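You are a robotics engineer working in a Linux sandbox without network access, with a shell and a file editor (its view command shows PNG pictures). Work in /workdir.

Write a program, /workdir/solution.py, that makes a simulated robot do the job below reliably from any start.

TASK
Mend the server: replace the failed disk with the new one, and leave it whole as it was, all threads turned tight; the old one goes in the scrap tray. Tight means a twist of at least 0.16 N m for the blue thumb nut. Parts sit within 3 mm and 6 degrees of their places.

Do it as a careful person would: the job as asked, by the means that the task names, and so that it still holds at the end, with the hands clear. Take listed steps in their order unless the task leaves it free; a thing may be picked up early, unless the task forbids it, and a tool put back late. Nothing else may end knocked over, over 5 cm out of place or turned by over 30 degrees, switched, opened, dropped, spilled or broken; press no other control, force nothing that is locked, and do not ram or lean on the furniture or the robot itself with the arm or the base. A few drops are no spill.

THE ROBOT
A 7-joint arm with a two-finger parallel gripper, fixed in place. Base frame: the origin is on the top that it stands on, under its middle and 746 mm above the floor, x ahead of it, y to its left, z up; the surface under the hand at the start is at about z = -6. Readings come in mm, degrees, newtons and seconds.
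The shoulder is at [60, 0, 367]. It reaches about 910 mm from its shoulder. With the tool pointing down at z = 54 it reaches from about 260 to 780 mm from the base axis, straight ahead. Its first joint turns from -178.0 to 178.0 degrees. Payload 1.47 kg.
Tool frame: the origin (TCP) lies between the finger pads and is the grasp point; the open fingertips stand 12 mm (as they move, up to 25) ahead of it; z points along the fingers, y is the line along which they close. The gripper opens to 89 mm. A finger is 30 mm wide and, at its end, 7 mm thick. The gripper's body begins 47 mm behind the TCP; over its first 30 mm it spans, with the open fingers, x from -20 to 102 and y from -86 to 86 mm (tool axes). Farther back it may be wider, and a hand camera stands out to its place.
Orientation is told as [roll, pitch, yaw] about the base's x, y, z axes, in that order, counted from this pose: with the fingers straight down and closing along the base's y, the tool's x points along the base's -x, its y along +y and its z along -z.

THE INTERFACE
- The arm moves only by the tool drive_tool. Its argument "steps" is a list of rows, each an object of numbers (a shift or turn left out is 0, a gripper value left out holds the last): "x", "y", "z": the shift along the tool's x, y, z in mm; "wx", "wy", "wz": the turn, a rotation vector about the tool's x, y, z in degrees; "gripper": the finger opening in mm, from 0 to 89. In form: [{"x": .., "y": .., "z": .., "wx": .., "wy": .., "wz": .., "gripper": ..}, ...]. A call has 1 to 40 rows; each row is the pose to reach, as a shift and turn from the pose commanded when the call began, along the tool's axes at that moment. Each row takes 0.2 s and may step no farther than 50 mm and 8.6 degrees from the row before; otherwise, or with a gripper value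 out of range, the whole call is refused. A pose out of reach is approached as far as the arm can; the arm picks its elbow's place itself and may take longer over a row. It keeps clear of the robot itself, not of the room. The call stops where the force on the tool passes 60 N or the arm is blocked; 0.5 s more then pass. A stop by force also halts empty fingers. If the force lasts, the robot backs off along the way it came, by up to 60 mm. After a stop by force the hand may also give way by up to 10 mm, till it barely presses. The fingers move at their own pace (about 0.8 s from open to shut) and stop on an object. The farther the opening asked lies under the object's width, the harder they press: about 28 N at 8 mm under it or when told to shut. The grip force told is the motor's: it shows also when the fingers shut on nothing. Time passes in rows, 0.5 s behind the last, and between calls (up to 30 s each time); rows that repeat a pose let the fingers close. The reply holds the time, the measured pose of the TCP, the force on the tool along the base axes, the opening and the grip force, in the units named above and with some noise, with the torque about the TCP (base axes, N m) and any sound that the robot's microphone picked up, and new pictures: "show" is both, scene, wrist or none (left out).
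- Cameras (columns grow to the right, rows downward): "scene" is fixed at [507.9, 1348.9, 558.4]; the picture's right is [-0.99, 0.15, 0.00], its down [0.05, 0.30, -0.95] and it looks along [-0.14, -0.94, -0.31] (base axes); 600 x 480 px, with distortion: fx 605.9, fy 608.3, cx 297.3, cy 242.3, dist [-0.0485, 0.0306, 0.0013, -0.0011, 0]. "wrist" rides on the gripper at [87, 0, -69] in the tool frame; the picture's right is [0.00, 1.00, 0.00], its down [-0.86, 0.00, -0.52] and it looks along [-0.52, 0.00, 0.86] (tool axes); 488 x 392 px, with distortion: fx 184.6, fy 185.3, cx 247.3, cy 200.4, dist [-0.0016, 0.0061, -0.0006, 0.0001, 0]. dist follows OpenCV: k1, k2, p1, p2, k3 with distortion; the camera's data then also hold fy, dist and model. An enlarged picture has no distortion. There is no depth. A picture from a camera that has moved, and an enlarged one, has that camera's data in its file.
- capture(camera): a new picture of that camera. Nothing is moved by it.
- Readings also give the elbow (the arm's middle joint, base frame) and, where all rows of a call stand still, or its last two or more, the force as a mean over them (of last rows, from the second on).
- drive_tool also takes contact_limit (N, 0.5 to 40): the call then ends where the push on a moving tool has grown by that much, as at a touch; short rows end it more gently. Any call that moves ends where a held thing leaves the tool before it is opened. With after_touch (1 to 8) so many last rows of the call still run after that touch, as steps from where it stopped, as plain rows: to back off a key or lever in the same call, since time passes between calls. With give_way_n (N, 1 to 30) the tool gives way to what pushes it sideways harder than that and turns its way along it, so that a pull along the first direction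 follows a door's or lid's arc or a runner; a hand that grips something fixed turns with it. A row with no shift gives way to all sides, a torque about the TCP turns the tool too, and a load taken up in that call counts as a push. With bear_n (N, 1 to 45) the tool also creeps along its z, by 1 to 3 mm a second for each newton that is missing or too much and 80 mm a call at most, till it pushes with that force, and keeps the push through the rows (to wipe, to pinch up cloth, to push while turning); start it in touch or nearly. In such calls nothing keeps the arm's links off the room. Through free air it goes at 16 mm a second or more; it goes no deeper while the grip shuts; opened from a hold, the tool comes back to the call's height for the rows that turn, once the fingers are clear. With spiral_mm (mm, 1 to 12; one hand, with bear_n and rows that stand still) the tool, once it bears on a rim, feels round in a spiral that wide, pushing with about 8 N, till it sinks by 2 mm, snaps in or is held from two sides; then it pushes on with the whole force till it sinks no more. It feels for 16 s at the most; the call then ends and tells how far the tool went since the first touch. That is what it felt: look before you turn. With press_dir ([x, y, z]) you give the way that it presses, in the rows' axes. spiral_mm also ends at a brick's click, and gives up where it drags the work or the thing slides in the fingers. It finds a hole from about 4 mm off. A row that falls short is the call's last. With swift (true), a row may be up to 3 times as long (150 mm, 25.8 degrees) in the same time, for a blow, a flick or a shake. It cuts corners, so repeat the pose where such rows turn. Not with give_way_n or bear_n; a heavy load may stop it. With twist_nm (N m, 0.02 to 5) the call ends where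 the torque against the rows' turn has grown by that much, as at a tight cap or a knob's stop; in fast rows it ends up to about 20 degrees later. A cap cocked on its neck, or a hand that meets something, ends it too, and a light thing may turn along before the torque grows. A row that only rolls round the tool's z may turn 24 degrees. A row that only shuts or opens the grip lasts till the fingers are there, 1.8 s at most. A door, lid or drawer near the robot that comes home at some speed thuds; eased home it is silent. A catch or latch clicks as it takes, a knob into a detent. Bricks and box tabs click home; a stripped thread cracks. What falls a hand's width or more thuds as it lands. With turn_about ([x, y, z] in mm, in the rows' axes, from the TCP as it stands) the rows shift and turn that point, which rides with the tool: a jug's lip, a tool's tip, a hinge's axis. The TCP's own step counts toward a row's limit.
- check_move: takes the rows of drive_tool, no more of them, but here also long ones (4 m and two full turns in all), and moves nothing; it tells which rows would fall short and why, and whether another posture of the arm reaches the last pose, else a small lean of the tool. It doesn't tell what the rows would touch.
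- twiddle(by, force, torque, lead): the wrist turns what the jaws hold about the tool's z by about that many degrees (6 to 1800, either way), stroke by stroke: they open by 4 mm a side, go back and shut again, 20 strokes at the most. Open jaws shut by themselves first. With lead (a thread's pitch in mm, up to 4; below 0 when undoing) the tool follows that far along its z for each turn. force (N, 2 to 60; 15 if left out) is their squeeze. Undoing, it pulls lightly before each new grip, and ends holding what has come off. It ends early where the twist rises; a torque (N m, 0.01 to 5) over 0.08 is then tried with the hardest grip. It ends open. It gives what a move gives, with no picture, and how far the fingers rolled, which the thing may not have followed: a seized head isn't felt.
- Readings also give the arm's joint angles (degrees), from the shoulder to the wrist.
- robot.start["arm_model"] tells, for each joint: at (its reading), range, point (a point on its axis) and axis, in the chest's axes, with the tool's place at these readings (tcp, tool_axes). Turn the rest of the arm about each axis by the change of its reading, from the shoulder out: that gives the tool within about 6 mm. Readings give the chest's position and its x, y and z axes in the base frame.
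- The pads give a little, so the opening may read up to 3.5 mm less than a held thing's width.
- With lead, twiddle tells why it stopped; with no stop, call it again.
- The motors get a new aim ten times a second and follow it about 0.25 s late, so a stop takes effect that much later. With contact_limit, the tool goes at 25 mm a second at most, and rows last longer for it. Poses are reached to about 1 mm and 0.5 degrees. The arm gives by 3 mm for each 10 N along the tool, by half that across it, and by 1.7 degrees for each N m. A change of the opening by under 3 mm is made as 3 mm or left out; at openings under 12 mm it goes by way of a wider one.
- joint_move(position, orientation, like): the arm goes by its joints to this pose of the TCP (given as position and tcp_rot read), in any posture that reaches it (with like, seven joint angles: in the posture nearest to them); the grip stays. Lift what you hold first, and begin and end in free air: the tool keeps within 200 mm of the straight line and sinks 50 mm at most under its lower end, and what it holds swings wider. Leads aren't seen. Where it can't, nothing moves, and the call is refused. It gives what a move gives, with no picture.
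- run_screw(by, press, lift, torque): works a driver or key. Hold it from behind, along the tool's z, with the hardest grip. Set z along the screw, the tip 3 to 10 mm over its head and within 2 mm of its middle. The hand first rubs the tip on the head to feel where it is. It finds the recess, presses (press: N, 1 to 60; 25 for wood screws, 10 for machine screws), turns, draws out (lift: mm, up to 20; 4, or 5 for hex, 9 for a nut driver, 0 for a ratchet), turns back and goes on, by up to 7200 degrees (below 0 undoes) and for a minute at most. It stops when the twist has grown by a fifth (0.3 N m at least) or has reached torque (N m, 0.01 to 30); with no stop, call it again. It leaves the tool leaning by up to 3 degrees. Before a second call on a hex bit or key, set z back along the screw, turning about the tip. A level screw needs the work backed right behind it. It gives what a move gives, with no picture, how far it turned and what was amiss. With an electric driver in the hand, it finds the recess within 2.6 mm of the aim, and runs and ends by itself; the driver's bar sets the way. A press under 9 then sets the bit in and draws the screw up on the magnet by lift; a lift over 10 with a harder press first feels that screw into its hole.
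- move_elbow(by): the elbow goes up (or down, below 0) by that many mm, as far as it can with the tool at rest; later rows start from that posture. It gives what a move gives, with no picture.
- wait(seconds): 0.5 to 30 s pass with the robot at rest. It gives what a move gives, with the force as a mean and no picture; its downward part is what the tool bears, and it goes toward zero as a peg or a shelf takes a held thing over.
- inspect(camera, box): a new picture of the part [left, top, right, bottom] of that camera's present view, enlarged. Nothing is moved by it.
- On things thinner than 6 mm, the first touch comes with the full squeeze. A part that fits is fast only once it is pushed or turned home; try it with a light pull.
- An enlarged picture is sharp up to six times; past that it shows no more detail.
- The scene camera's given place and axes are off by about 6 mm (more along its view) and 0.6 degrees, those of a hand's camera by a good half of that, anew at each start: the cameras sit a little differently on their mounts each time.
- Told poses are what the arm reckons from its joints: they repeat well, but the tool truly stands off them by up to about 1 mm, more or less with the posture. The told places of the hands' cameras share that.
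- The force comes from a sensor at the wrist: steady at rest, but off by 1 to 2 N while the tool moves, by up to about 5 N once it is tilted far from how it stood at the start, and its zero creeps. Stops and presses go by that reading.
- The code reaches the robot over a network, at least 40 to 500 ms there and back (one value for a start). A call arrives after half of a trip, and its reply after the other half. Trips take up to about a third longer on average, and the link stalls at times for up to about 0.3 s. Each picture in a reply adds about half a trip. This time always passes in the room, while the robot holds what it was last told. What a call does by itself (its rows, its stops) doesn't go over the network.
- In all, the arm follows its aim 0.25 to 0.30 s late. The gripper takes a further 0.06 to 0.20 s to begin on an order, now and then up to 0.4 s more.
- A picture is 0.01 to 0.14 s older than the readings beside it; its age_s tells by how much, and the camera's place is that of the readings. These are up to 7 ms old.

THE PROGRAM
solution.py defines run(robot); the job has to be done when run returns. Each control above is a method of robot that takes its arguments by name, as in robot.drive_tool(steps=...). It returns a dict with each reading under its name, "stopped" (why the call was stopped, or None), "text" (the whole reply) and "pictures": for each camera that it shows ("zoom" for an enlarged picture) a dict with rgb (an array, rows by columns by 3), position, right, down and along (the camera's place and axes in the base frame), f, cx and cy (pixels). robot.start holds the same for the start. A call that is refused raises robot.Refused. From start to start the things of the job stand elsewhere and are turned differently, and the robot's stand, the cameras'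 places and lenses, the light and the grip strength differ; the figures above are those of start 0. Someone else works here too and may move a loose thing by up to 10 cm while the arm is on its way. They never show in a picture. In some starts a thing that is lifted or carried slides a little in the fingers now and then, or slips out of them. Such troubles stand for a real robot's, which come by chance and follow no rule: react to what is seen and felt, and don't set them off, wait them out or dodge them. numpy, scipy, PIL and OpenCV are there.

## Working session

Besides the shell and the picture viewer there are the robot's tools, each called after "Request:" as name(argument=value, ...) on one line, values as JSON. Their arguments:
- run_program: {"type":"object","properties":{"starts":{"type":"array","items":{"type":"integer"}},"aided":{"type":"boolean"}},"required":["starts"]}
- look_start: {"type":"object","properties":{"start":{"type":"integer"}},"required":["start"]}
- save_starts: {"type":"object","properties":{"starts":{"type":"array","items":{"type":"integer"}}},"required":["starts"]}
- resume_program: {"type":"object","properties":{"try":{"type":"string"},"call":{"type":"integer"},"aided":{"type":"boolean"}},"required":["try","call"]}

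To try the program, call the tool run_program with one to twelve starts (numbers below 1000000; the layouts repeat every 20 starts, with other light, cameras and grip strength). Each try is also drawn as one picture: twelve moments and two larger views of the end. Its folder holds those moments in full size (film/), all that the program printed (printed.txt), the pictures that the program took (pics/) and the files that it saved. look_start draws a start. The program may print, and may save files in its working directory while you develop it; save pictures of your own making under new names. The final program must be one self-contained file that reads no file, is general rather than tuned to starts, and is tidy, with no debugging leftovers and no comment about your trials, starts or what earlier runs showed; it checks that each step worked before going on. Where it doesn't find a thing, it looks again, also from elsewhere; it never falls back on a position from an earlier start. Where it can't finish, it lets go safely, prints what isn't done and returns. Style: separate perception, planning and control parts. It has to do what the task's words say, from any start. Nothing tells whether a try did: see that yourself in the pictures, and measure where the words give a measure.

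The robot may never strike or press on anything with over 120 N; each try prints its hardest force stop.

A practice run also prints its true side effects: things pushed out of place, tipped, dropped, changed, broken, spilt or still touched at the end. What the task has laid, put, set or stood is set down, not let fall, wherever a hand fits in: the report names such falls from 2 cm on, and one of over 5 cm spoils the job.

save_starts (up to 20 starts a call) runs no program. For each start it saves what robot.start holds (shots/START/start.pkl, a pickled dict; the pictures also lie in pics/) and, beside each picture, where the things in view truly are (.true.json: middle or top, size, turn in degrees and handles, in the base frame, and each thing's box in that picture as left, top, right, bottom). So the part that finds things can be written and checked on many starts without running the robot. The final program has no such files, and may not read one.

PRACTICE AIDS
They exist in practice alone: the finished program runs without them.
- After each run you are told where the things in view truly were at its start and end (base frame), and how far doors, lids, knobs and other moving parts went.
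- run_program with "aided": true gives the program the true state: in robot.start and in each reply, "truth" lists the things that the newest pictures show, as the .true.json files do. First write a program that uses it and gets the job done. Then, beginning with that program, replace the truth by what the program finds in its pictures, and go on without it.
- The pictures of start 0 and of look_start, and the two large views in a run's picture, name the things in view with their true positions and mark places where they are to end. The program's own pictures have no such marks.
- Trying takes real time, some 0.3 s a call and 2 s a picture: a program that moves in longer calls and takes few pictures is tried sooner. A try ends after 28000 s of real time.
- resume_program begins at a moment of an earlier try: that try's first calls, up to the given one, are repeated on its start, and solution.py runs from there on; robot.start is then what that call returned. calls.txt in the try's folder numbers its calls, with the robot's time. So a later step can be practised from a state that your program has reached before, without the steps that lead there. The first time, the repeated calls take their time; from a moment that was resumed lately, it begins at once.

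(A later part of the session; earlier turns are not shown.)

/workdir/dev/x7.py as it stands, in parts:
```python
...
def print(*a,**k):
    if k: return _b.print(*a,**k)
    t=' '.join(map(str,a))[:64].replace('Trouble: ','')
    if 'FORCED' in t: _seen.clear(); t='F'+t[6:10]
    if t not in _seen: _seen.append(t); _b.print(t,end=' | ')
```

View /workdir/runs/049_start131/film.png

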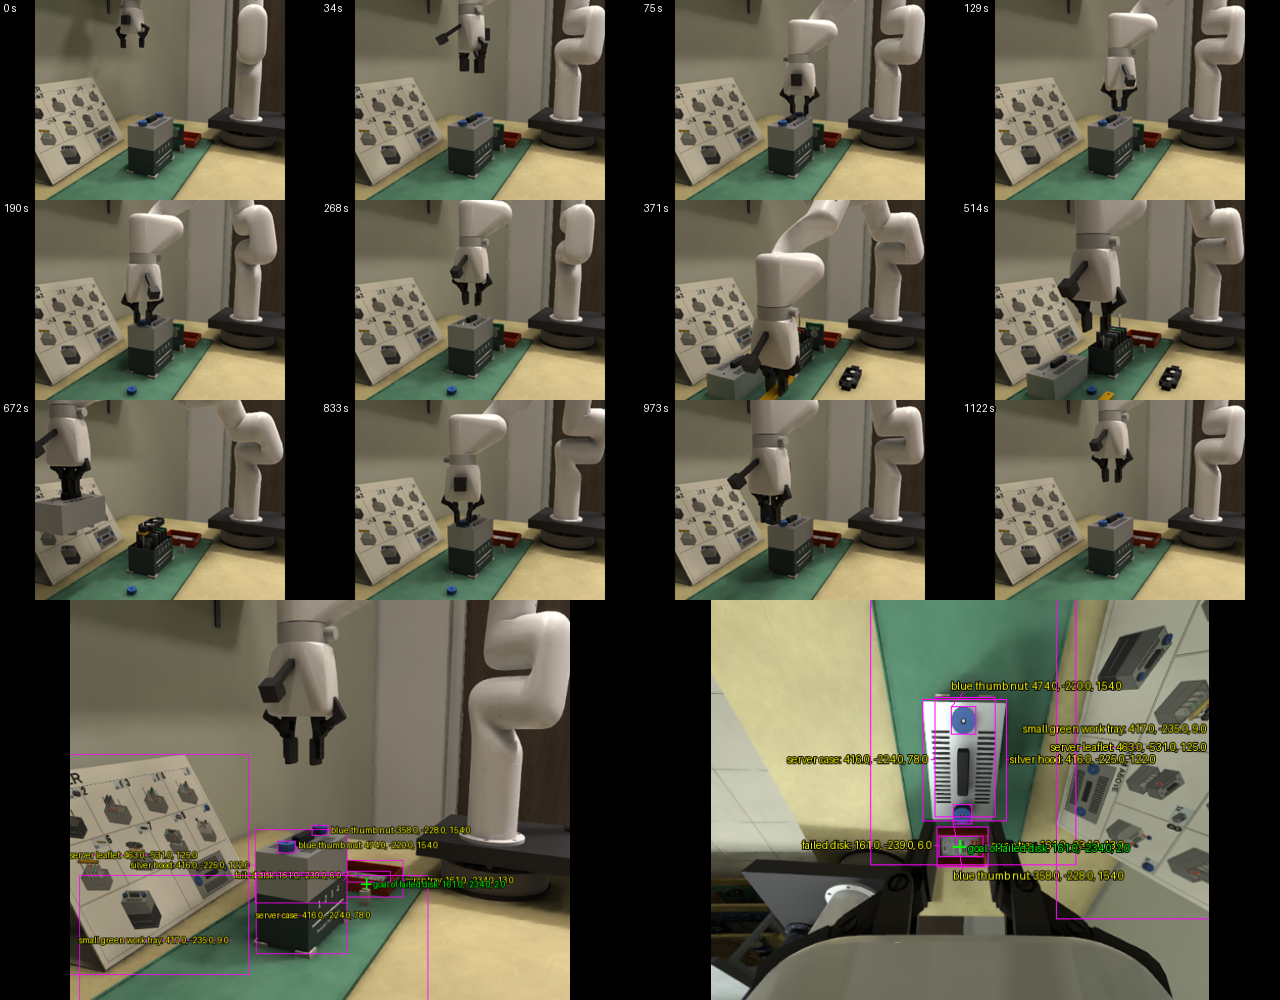

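```bash
cd /workdir; for s in 130 131 132 133 134 135 136 137 138 139 140 141; do echo -n "$s: $(ls runs/049_start$s/pics/*.png | wc -l)  "; done; echo; ls runs/049_start130/pics/*.png | xargs -n1 basename | tr '\n' ' '; echo; cat dev/mont.py; grep "locate" runs/045_start*/log.txt | grep "045_start1[0-9]*/" | awk -F: '{print $1}' | uniq -c | head -3; r=$(ls -d runs/045_start* | head -1); grep "locate" $r/log.txt | awk '{print $3,$4,$5}' | uniq | tail -60 | tr '\n' ';'
```

```text
130: 117  131: 141  132: 117  133: 117  134: 117  135: 117  136: 131  137: 117  138: 117  139: 117  140: 120  141: 117  
000_scene.png 000_wrist.png 001_zoom.png 004_zoom.png 005_zoom.png 008_zoom.png 011_zoom.png 014_zoom.png 017_zoom.png 022_zoom.png 027_zoom.png 028_zoom.png 031_zoom.png 033_zoom.png 076_zoom.png 081_zoom.png 088_zoom.png 091_zoom.png 092_zoom.png 095_zoom.png 100_zoom.png 135_zoom.png 140_zoom.png 147_zoom.png 150_zoom.png 153_zoom.png 159_zoom.png 164_zoom.png 169_zoom.png 175_zoom.png 178_zoom.png 179_zoom.png 184_zoom.png 187_zoom.png 192_zoom.png 197_zoom.png 203_zoom.png 206_zoom.png 207_zoom.png 211_zoom.png 215_zoom.png 220_zoom.png 225_zoom.png 231_zoom.png 234_zoom.png 236_zoom.png 238_zoom.png 240_zoom.png 241_zoom.png 246_zoom.png 249_zoom.png 254_zoom.png 260_zoom.png 261_zoom.png 271_zoom.png 272_zoom.png 274_zoom.png 276_zoom.png 280_zoom.png 282_zoom.png 288_zoom.png 292_zoom.png 306_zoom.png 307_zoom.png 308_zoom.png 310_zoom.png 313_zoom.png 317_zoom.png 322_zoom.png 327_zoom.png 340_zoom.png 341_zoom.png 342_zoom.png 344_zoom.png 348_zoom.png 350_zoom.png 355_zoom.png 359_zoom.png 373_zoom.png 374_zoom.png 375_zoom.png 377_zoom.png 380_zoom.png 382_zoom.png 387_zoom.png 391_zoom.png 401_zoom.png 403_zoom.png 405_zoom.png 407_zoom.png 411_zoom.png 416_zoom.png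 422_zoom.png 426_zoom.png 436_zoom.png 437_zoom.png 438_zoom.png 439_zoom.png 441_zoom.png 444_zoom.png 499_zoom.png 500_zoom.png 501_zoom.png 503_zoom.png 505_zoom.png 510_zoom.png 514_zoom.png 519_zoom.png 523_zoom.png 532_zoom.png 533_zoom.png 534_zoom.png 535_zoom.png 537_zoom.png 539_zoom.png 597_zoom.png 598_zoom.png 
import cv2,sys,numpy as np
# mont.py ncols width files...
n=int(sys.argv[1]);w=int(sys.argv[2]);fs=sys.argv[3:]
ims=[]
for f in fs:
    im=cv2.imread(f); im=cv2.resize(im,(w,int(w*0.8)),interpolation=cv2.INTER_AREA if im.shape[1]>w else cv2.INTER_CUBIC)
    cv2.putText(im,f.split('/')[-1][:-4],(4,16),0,0.55,(0,255,255),1,cv2.LINE_AA); ims.append(im)
while len(ims)%n: ims.append(np.zeros_like(ims[0]))
cv2.imwrite('/workdir/pics/a.png',np.vstack([np.hstack(ims[i:i+n]) for i in range(0,len(ims),n)]))
    114 runs/045_start100/log.txt
    128 runs/045_start102/log.txt
    114 runs/045_start104/log.txt
v056 new disk;v057 new disk;v058 new disk;v059 new disk;v060 new disk;v061 server sup;v062 new disk;v063 server sup;v064 clamp bar;v065 clamp bar;v066 clamp bar;v067 clamp bar;v068 clamp bar;v069 server sup;v070 clamp bar;v071 server sup;v072 fan deck;v073 fan deck;v074 fan deck;v075 fan deck;v076 fan deck;v077 server sup;v078 fan deck;v079 server sup;v080 hood sup;v081 hood sup;v082 hood sup;v083 hood sup;v084 hood sup;v085 hood sup;v086 hood sup;v087 stud sup;v088 second thumb;v089 second thumb;v090 second thumb;v091 second thumb;v092 second thumb;v093 hood sup;v094 second thumb;v095 hood sup;v096 second thumb;v097 second thumb;v098 second thumb;v099 hood sup;v100 second thumb;v101 hood sup;v102 stud sup;v103 first thumb;v104 first thumb;v105 first thumb;v106 first thumb;v107 first thumb;v108 hood sup;v109 first thumb;v110 hood sup;v111 first thumb;v112 first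 thumb;v113 first thumb;v114 hood sup;v115 first thumb;
```

```bash
cd /workdir; python3 - <<'EOF'
import cv2,glob,numpy as np
rows=[]
for s in range(130,142):
    fs=sorted(glob.glob(f'runs/049_start{s}/pics/*_zoom.png'))
    off={136:0,140:0}.get(s,0)
    ims=[]
    for v in (63,71,79):
        im=cv2.resize(cv2.imread(fs[v-1+off]),(220,176),interpolation=cv2.INTER_AREA)
        cv2.putText(im,f'{s}',(4,16),0,0.55,(0,255,255),1,cv2.LINE_AA); ims.append(im)
    rows.append(np.hstack(ims))
cv2.imwrite('pics/inner049.png',np.vstack([np.hstack(rows[i:i+2]) for i in range(0,12,2)]))
EOF
```

```text
(no output)
```

View /workdir/pics/inner049.png

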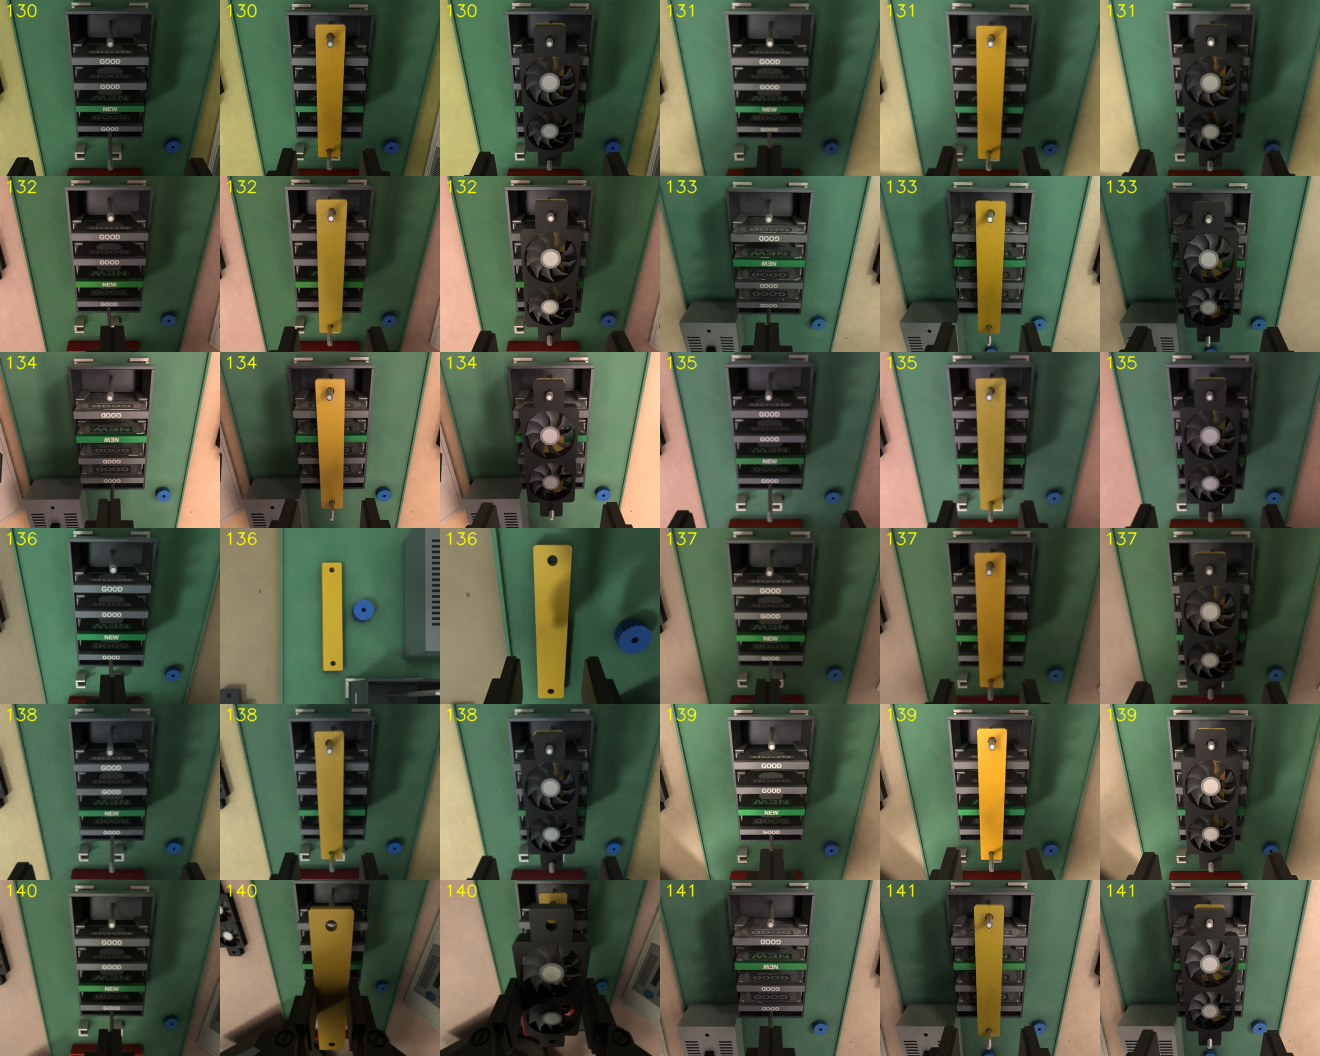

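```bash
cd /workdir; python3 - <<'EOF'
import cv2,glob,numpy as np
rows=[]
for s,vs in ((136,(38,64,65,71,85,93)),(140,(60,63,66,70,74,82)),(131,(105,106,107,108,112,114)),(131,(118,122,126,130,134,139))):
    fs=sorted(glob.glob(f'runs/049_start{s}/pics/*_zoom.png'))
    ims=[]
    for v in vs:
        im=cv2.resize(cv2.imread(fs[v-1]),(220,176),interpolation=cv2.INTER_AREA)
        cv2.putText(im,f'{s} v{v}',(4,16),0,0.55,(0,255,255),1,cv2.LINE_AA); ims.append(im)
    rows.append(np.hstack(ims))
cv2.imwrite('pics/inner049b.png',np.vstack(rows))
EOF
md5sum solution.py runs/049_start130/solution.py; sed -n '/^# Perception/,/^# Planning/p' solution.py | grep -n '#\|"""' | cut -c1-140
```

```text
5ea1ab146e44f2b96ad8c8b5755d789b  solution.py
5ea1ab146e44f2b96ad8c8b5755d789b  runs/049_start130/solution.py
1:# Perception: pictures in, poses out
2:# ======================================================================================
4:# Middle hue, how far the hue may be off, and least saturation.
8:# How far a thing may be from where it is expected: shifts and turns in its own axes.
17:LIKELY = 0.45                                # the support of a fit that is worth a closer look
18:FAINT = 0.55                                 # the least support that is believed where there is no other choice
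19:CONFIRMED = 0.62                             # the support that ends a search from several sides
20:FOUND = 0.68                                 # the same from one side
21:PLAIN = 0.88                                 # the support that leaves no doubt
23:Fit = namedtuple('Fit', 'pose support')      # support: share of the edges that were found
28:    """Which of these pixels have the named colour."""
40:    """A picture with its camera; `screens` are the (shape, pose) of what may be in the way."""
53:        """Where points given in the camera's frame show."""
60:        """The points at this height that show at these pixels."""
70:        """The picture's values (or those of an image like it) at a table of pixels."""
77:        """Which points of a shape are in the picture and not hidden."""
80:        lifted = world + 3 * unit(eye - world)       # clear of whatever the thing lies on
88:        """The way that edges run at each pixel, as cosine and sine of twice their angle."""
101:        """Pixels, inward normals and pixels per mm of a shape's edges."""
113:    """For each edge point, the likeliest edge in the picture within about `reach` mm across it."""
125:    sharp = np.linalg.norm(slope - cv2.blur(slope, (13, 1)), axis=2)[:, 1:-1] > 0.012    # unlike a shadow's
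134:    """How far (mm) each edge lies from its match, with the shape at `frame` before the camera."""
139:    """How much each edge point counts: those that crowd on one spot of a picture share it."""
146:    """Whether a bright mark of a shape ought to show, and does not."""
153:    """Fit a shape's edges to pictures.  `slack` tells how far the guess may be off, for the
154:    three shifts and three turns in the shape's own axes."""
182:    """The share of a shape's visible spots that have their colour."""
192:    """The likeliest poses of a shape within this distance and turn of a guess, at its height."""
240:    """The best fit of a shape near a guess.  The wider the search, the more its colour counts."""
250:    """The best fit near any of the guesses; one that lies askew to them has to be clearly better."""
256:    """How well a picture, blurred by so many mm, shows a shape at each of many poses."""
258:        """Rays and pixels of points at each pose, and whether they face the camera."""
279:    weights = facing * (shares @ (1 / (shares.mean(0) + 0.05)))      # edges along x, y and z count alike
291:    """The likeliest few poses, found by thinning out many and shaking the rest ever more finely."""
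313:    """The best fit of a shape to several pictures, out of a guess and a great many other poses."""
331:    """How the hand camera truly sits on its mount, from views of one thing that stood still.
332:    Gives the correction, the thing's pose and the misfit that is left (mm)."""
346:    """Poses of the server that pairs of blue nuts over a green mat suggest, likeliest first."""
368:    """The hood of a roughly known server, while neither its height nor the camera is sure."""
375:    """The fit of a shape between the fingers, where it may have slid or swivelled."""
389:    """Which of these points of a plain top are unlike the rest in colour or brightness."""
397:    """The slots whose disk has a red cap.  Only the tops count: a side takes on its neighbour's colour."""
403:# ======================================================================================
404:# Planning: poses of things in, poses of the tool out
```

View /workdir/pics/inner049b.png

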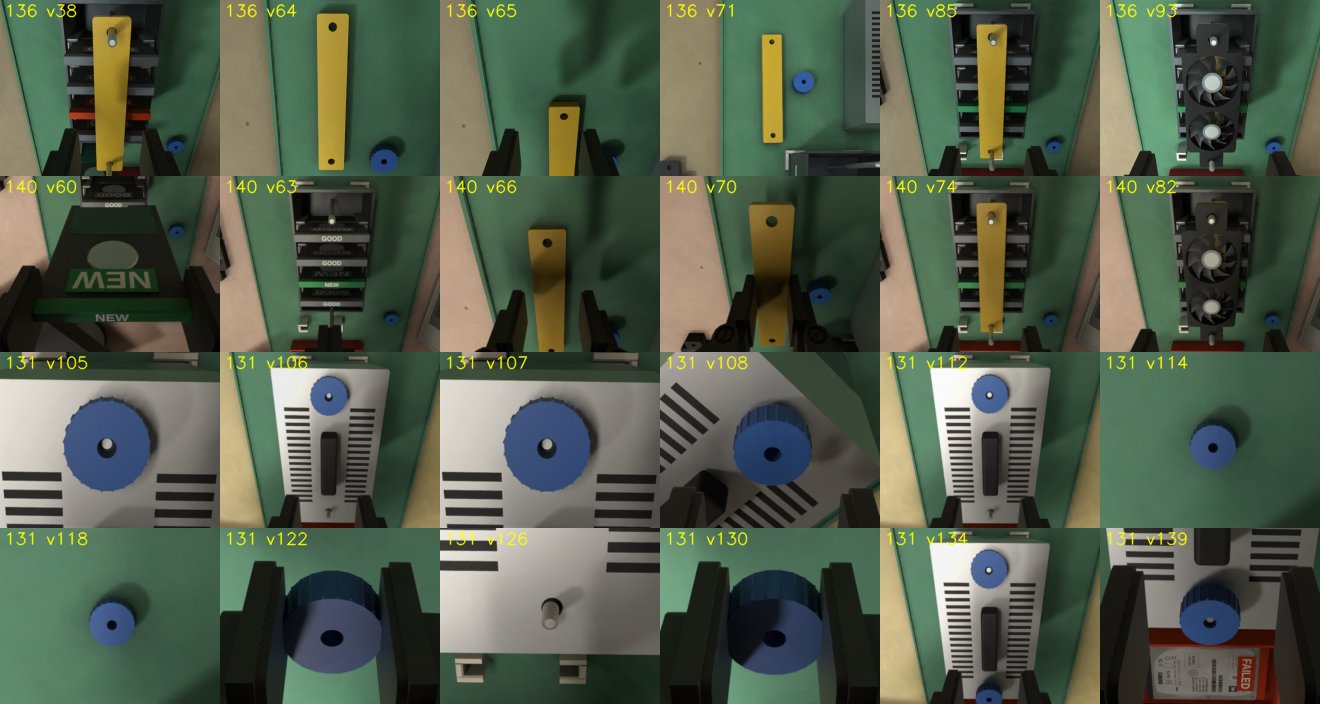

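```bash
cd /workdir; md5sum solution.py runs/049_start130/solution.py runs/049_start141/solution.py; python3 -c "import solution; print(callable(solution.run))"; grep -n "^import\|^from" solution.py; grep -c "pickle\|imwrite\|truth\|_log" solution.py; cat runs/049_start*/printed.txt | sed 's/it took.*//' | sort | uniq -c
```

```text
5ea1ab146e44f2b96ad8c8b5755d789b  solution.py
5ea1ab146e44f2b96ad8c8b5755d789b  runs/049_start130/solution.py
5ea1ab146e44f2b96ad8c8b5755d789b  runs/049_start141/solution.py
True
6:from collections import namedtuple
7:from itertools import combinations, islice, product
9:import cv2
10:import numpy as np
11:from scipy.optimize import least_squares
12:from scipy.spatial.transform import Rotation
0
     12 The first thumb nut is tight: 
     12 The second thumb nut is tight: 
     12 The server is mended.
      1 Trouble: stopped in row 7: the held thing left the tool.
```

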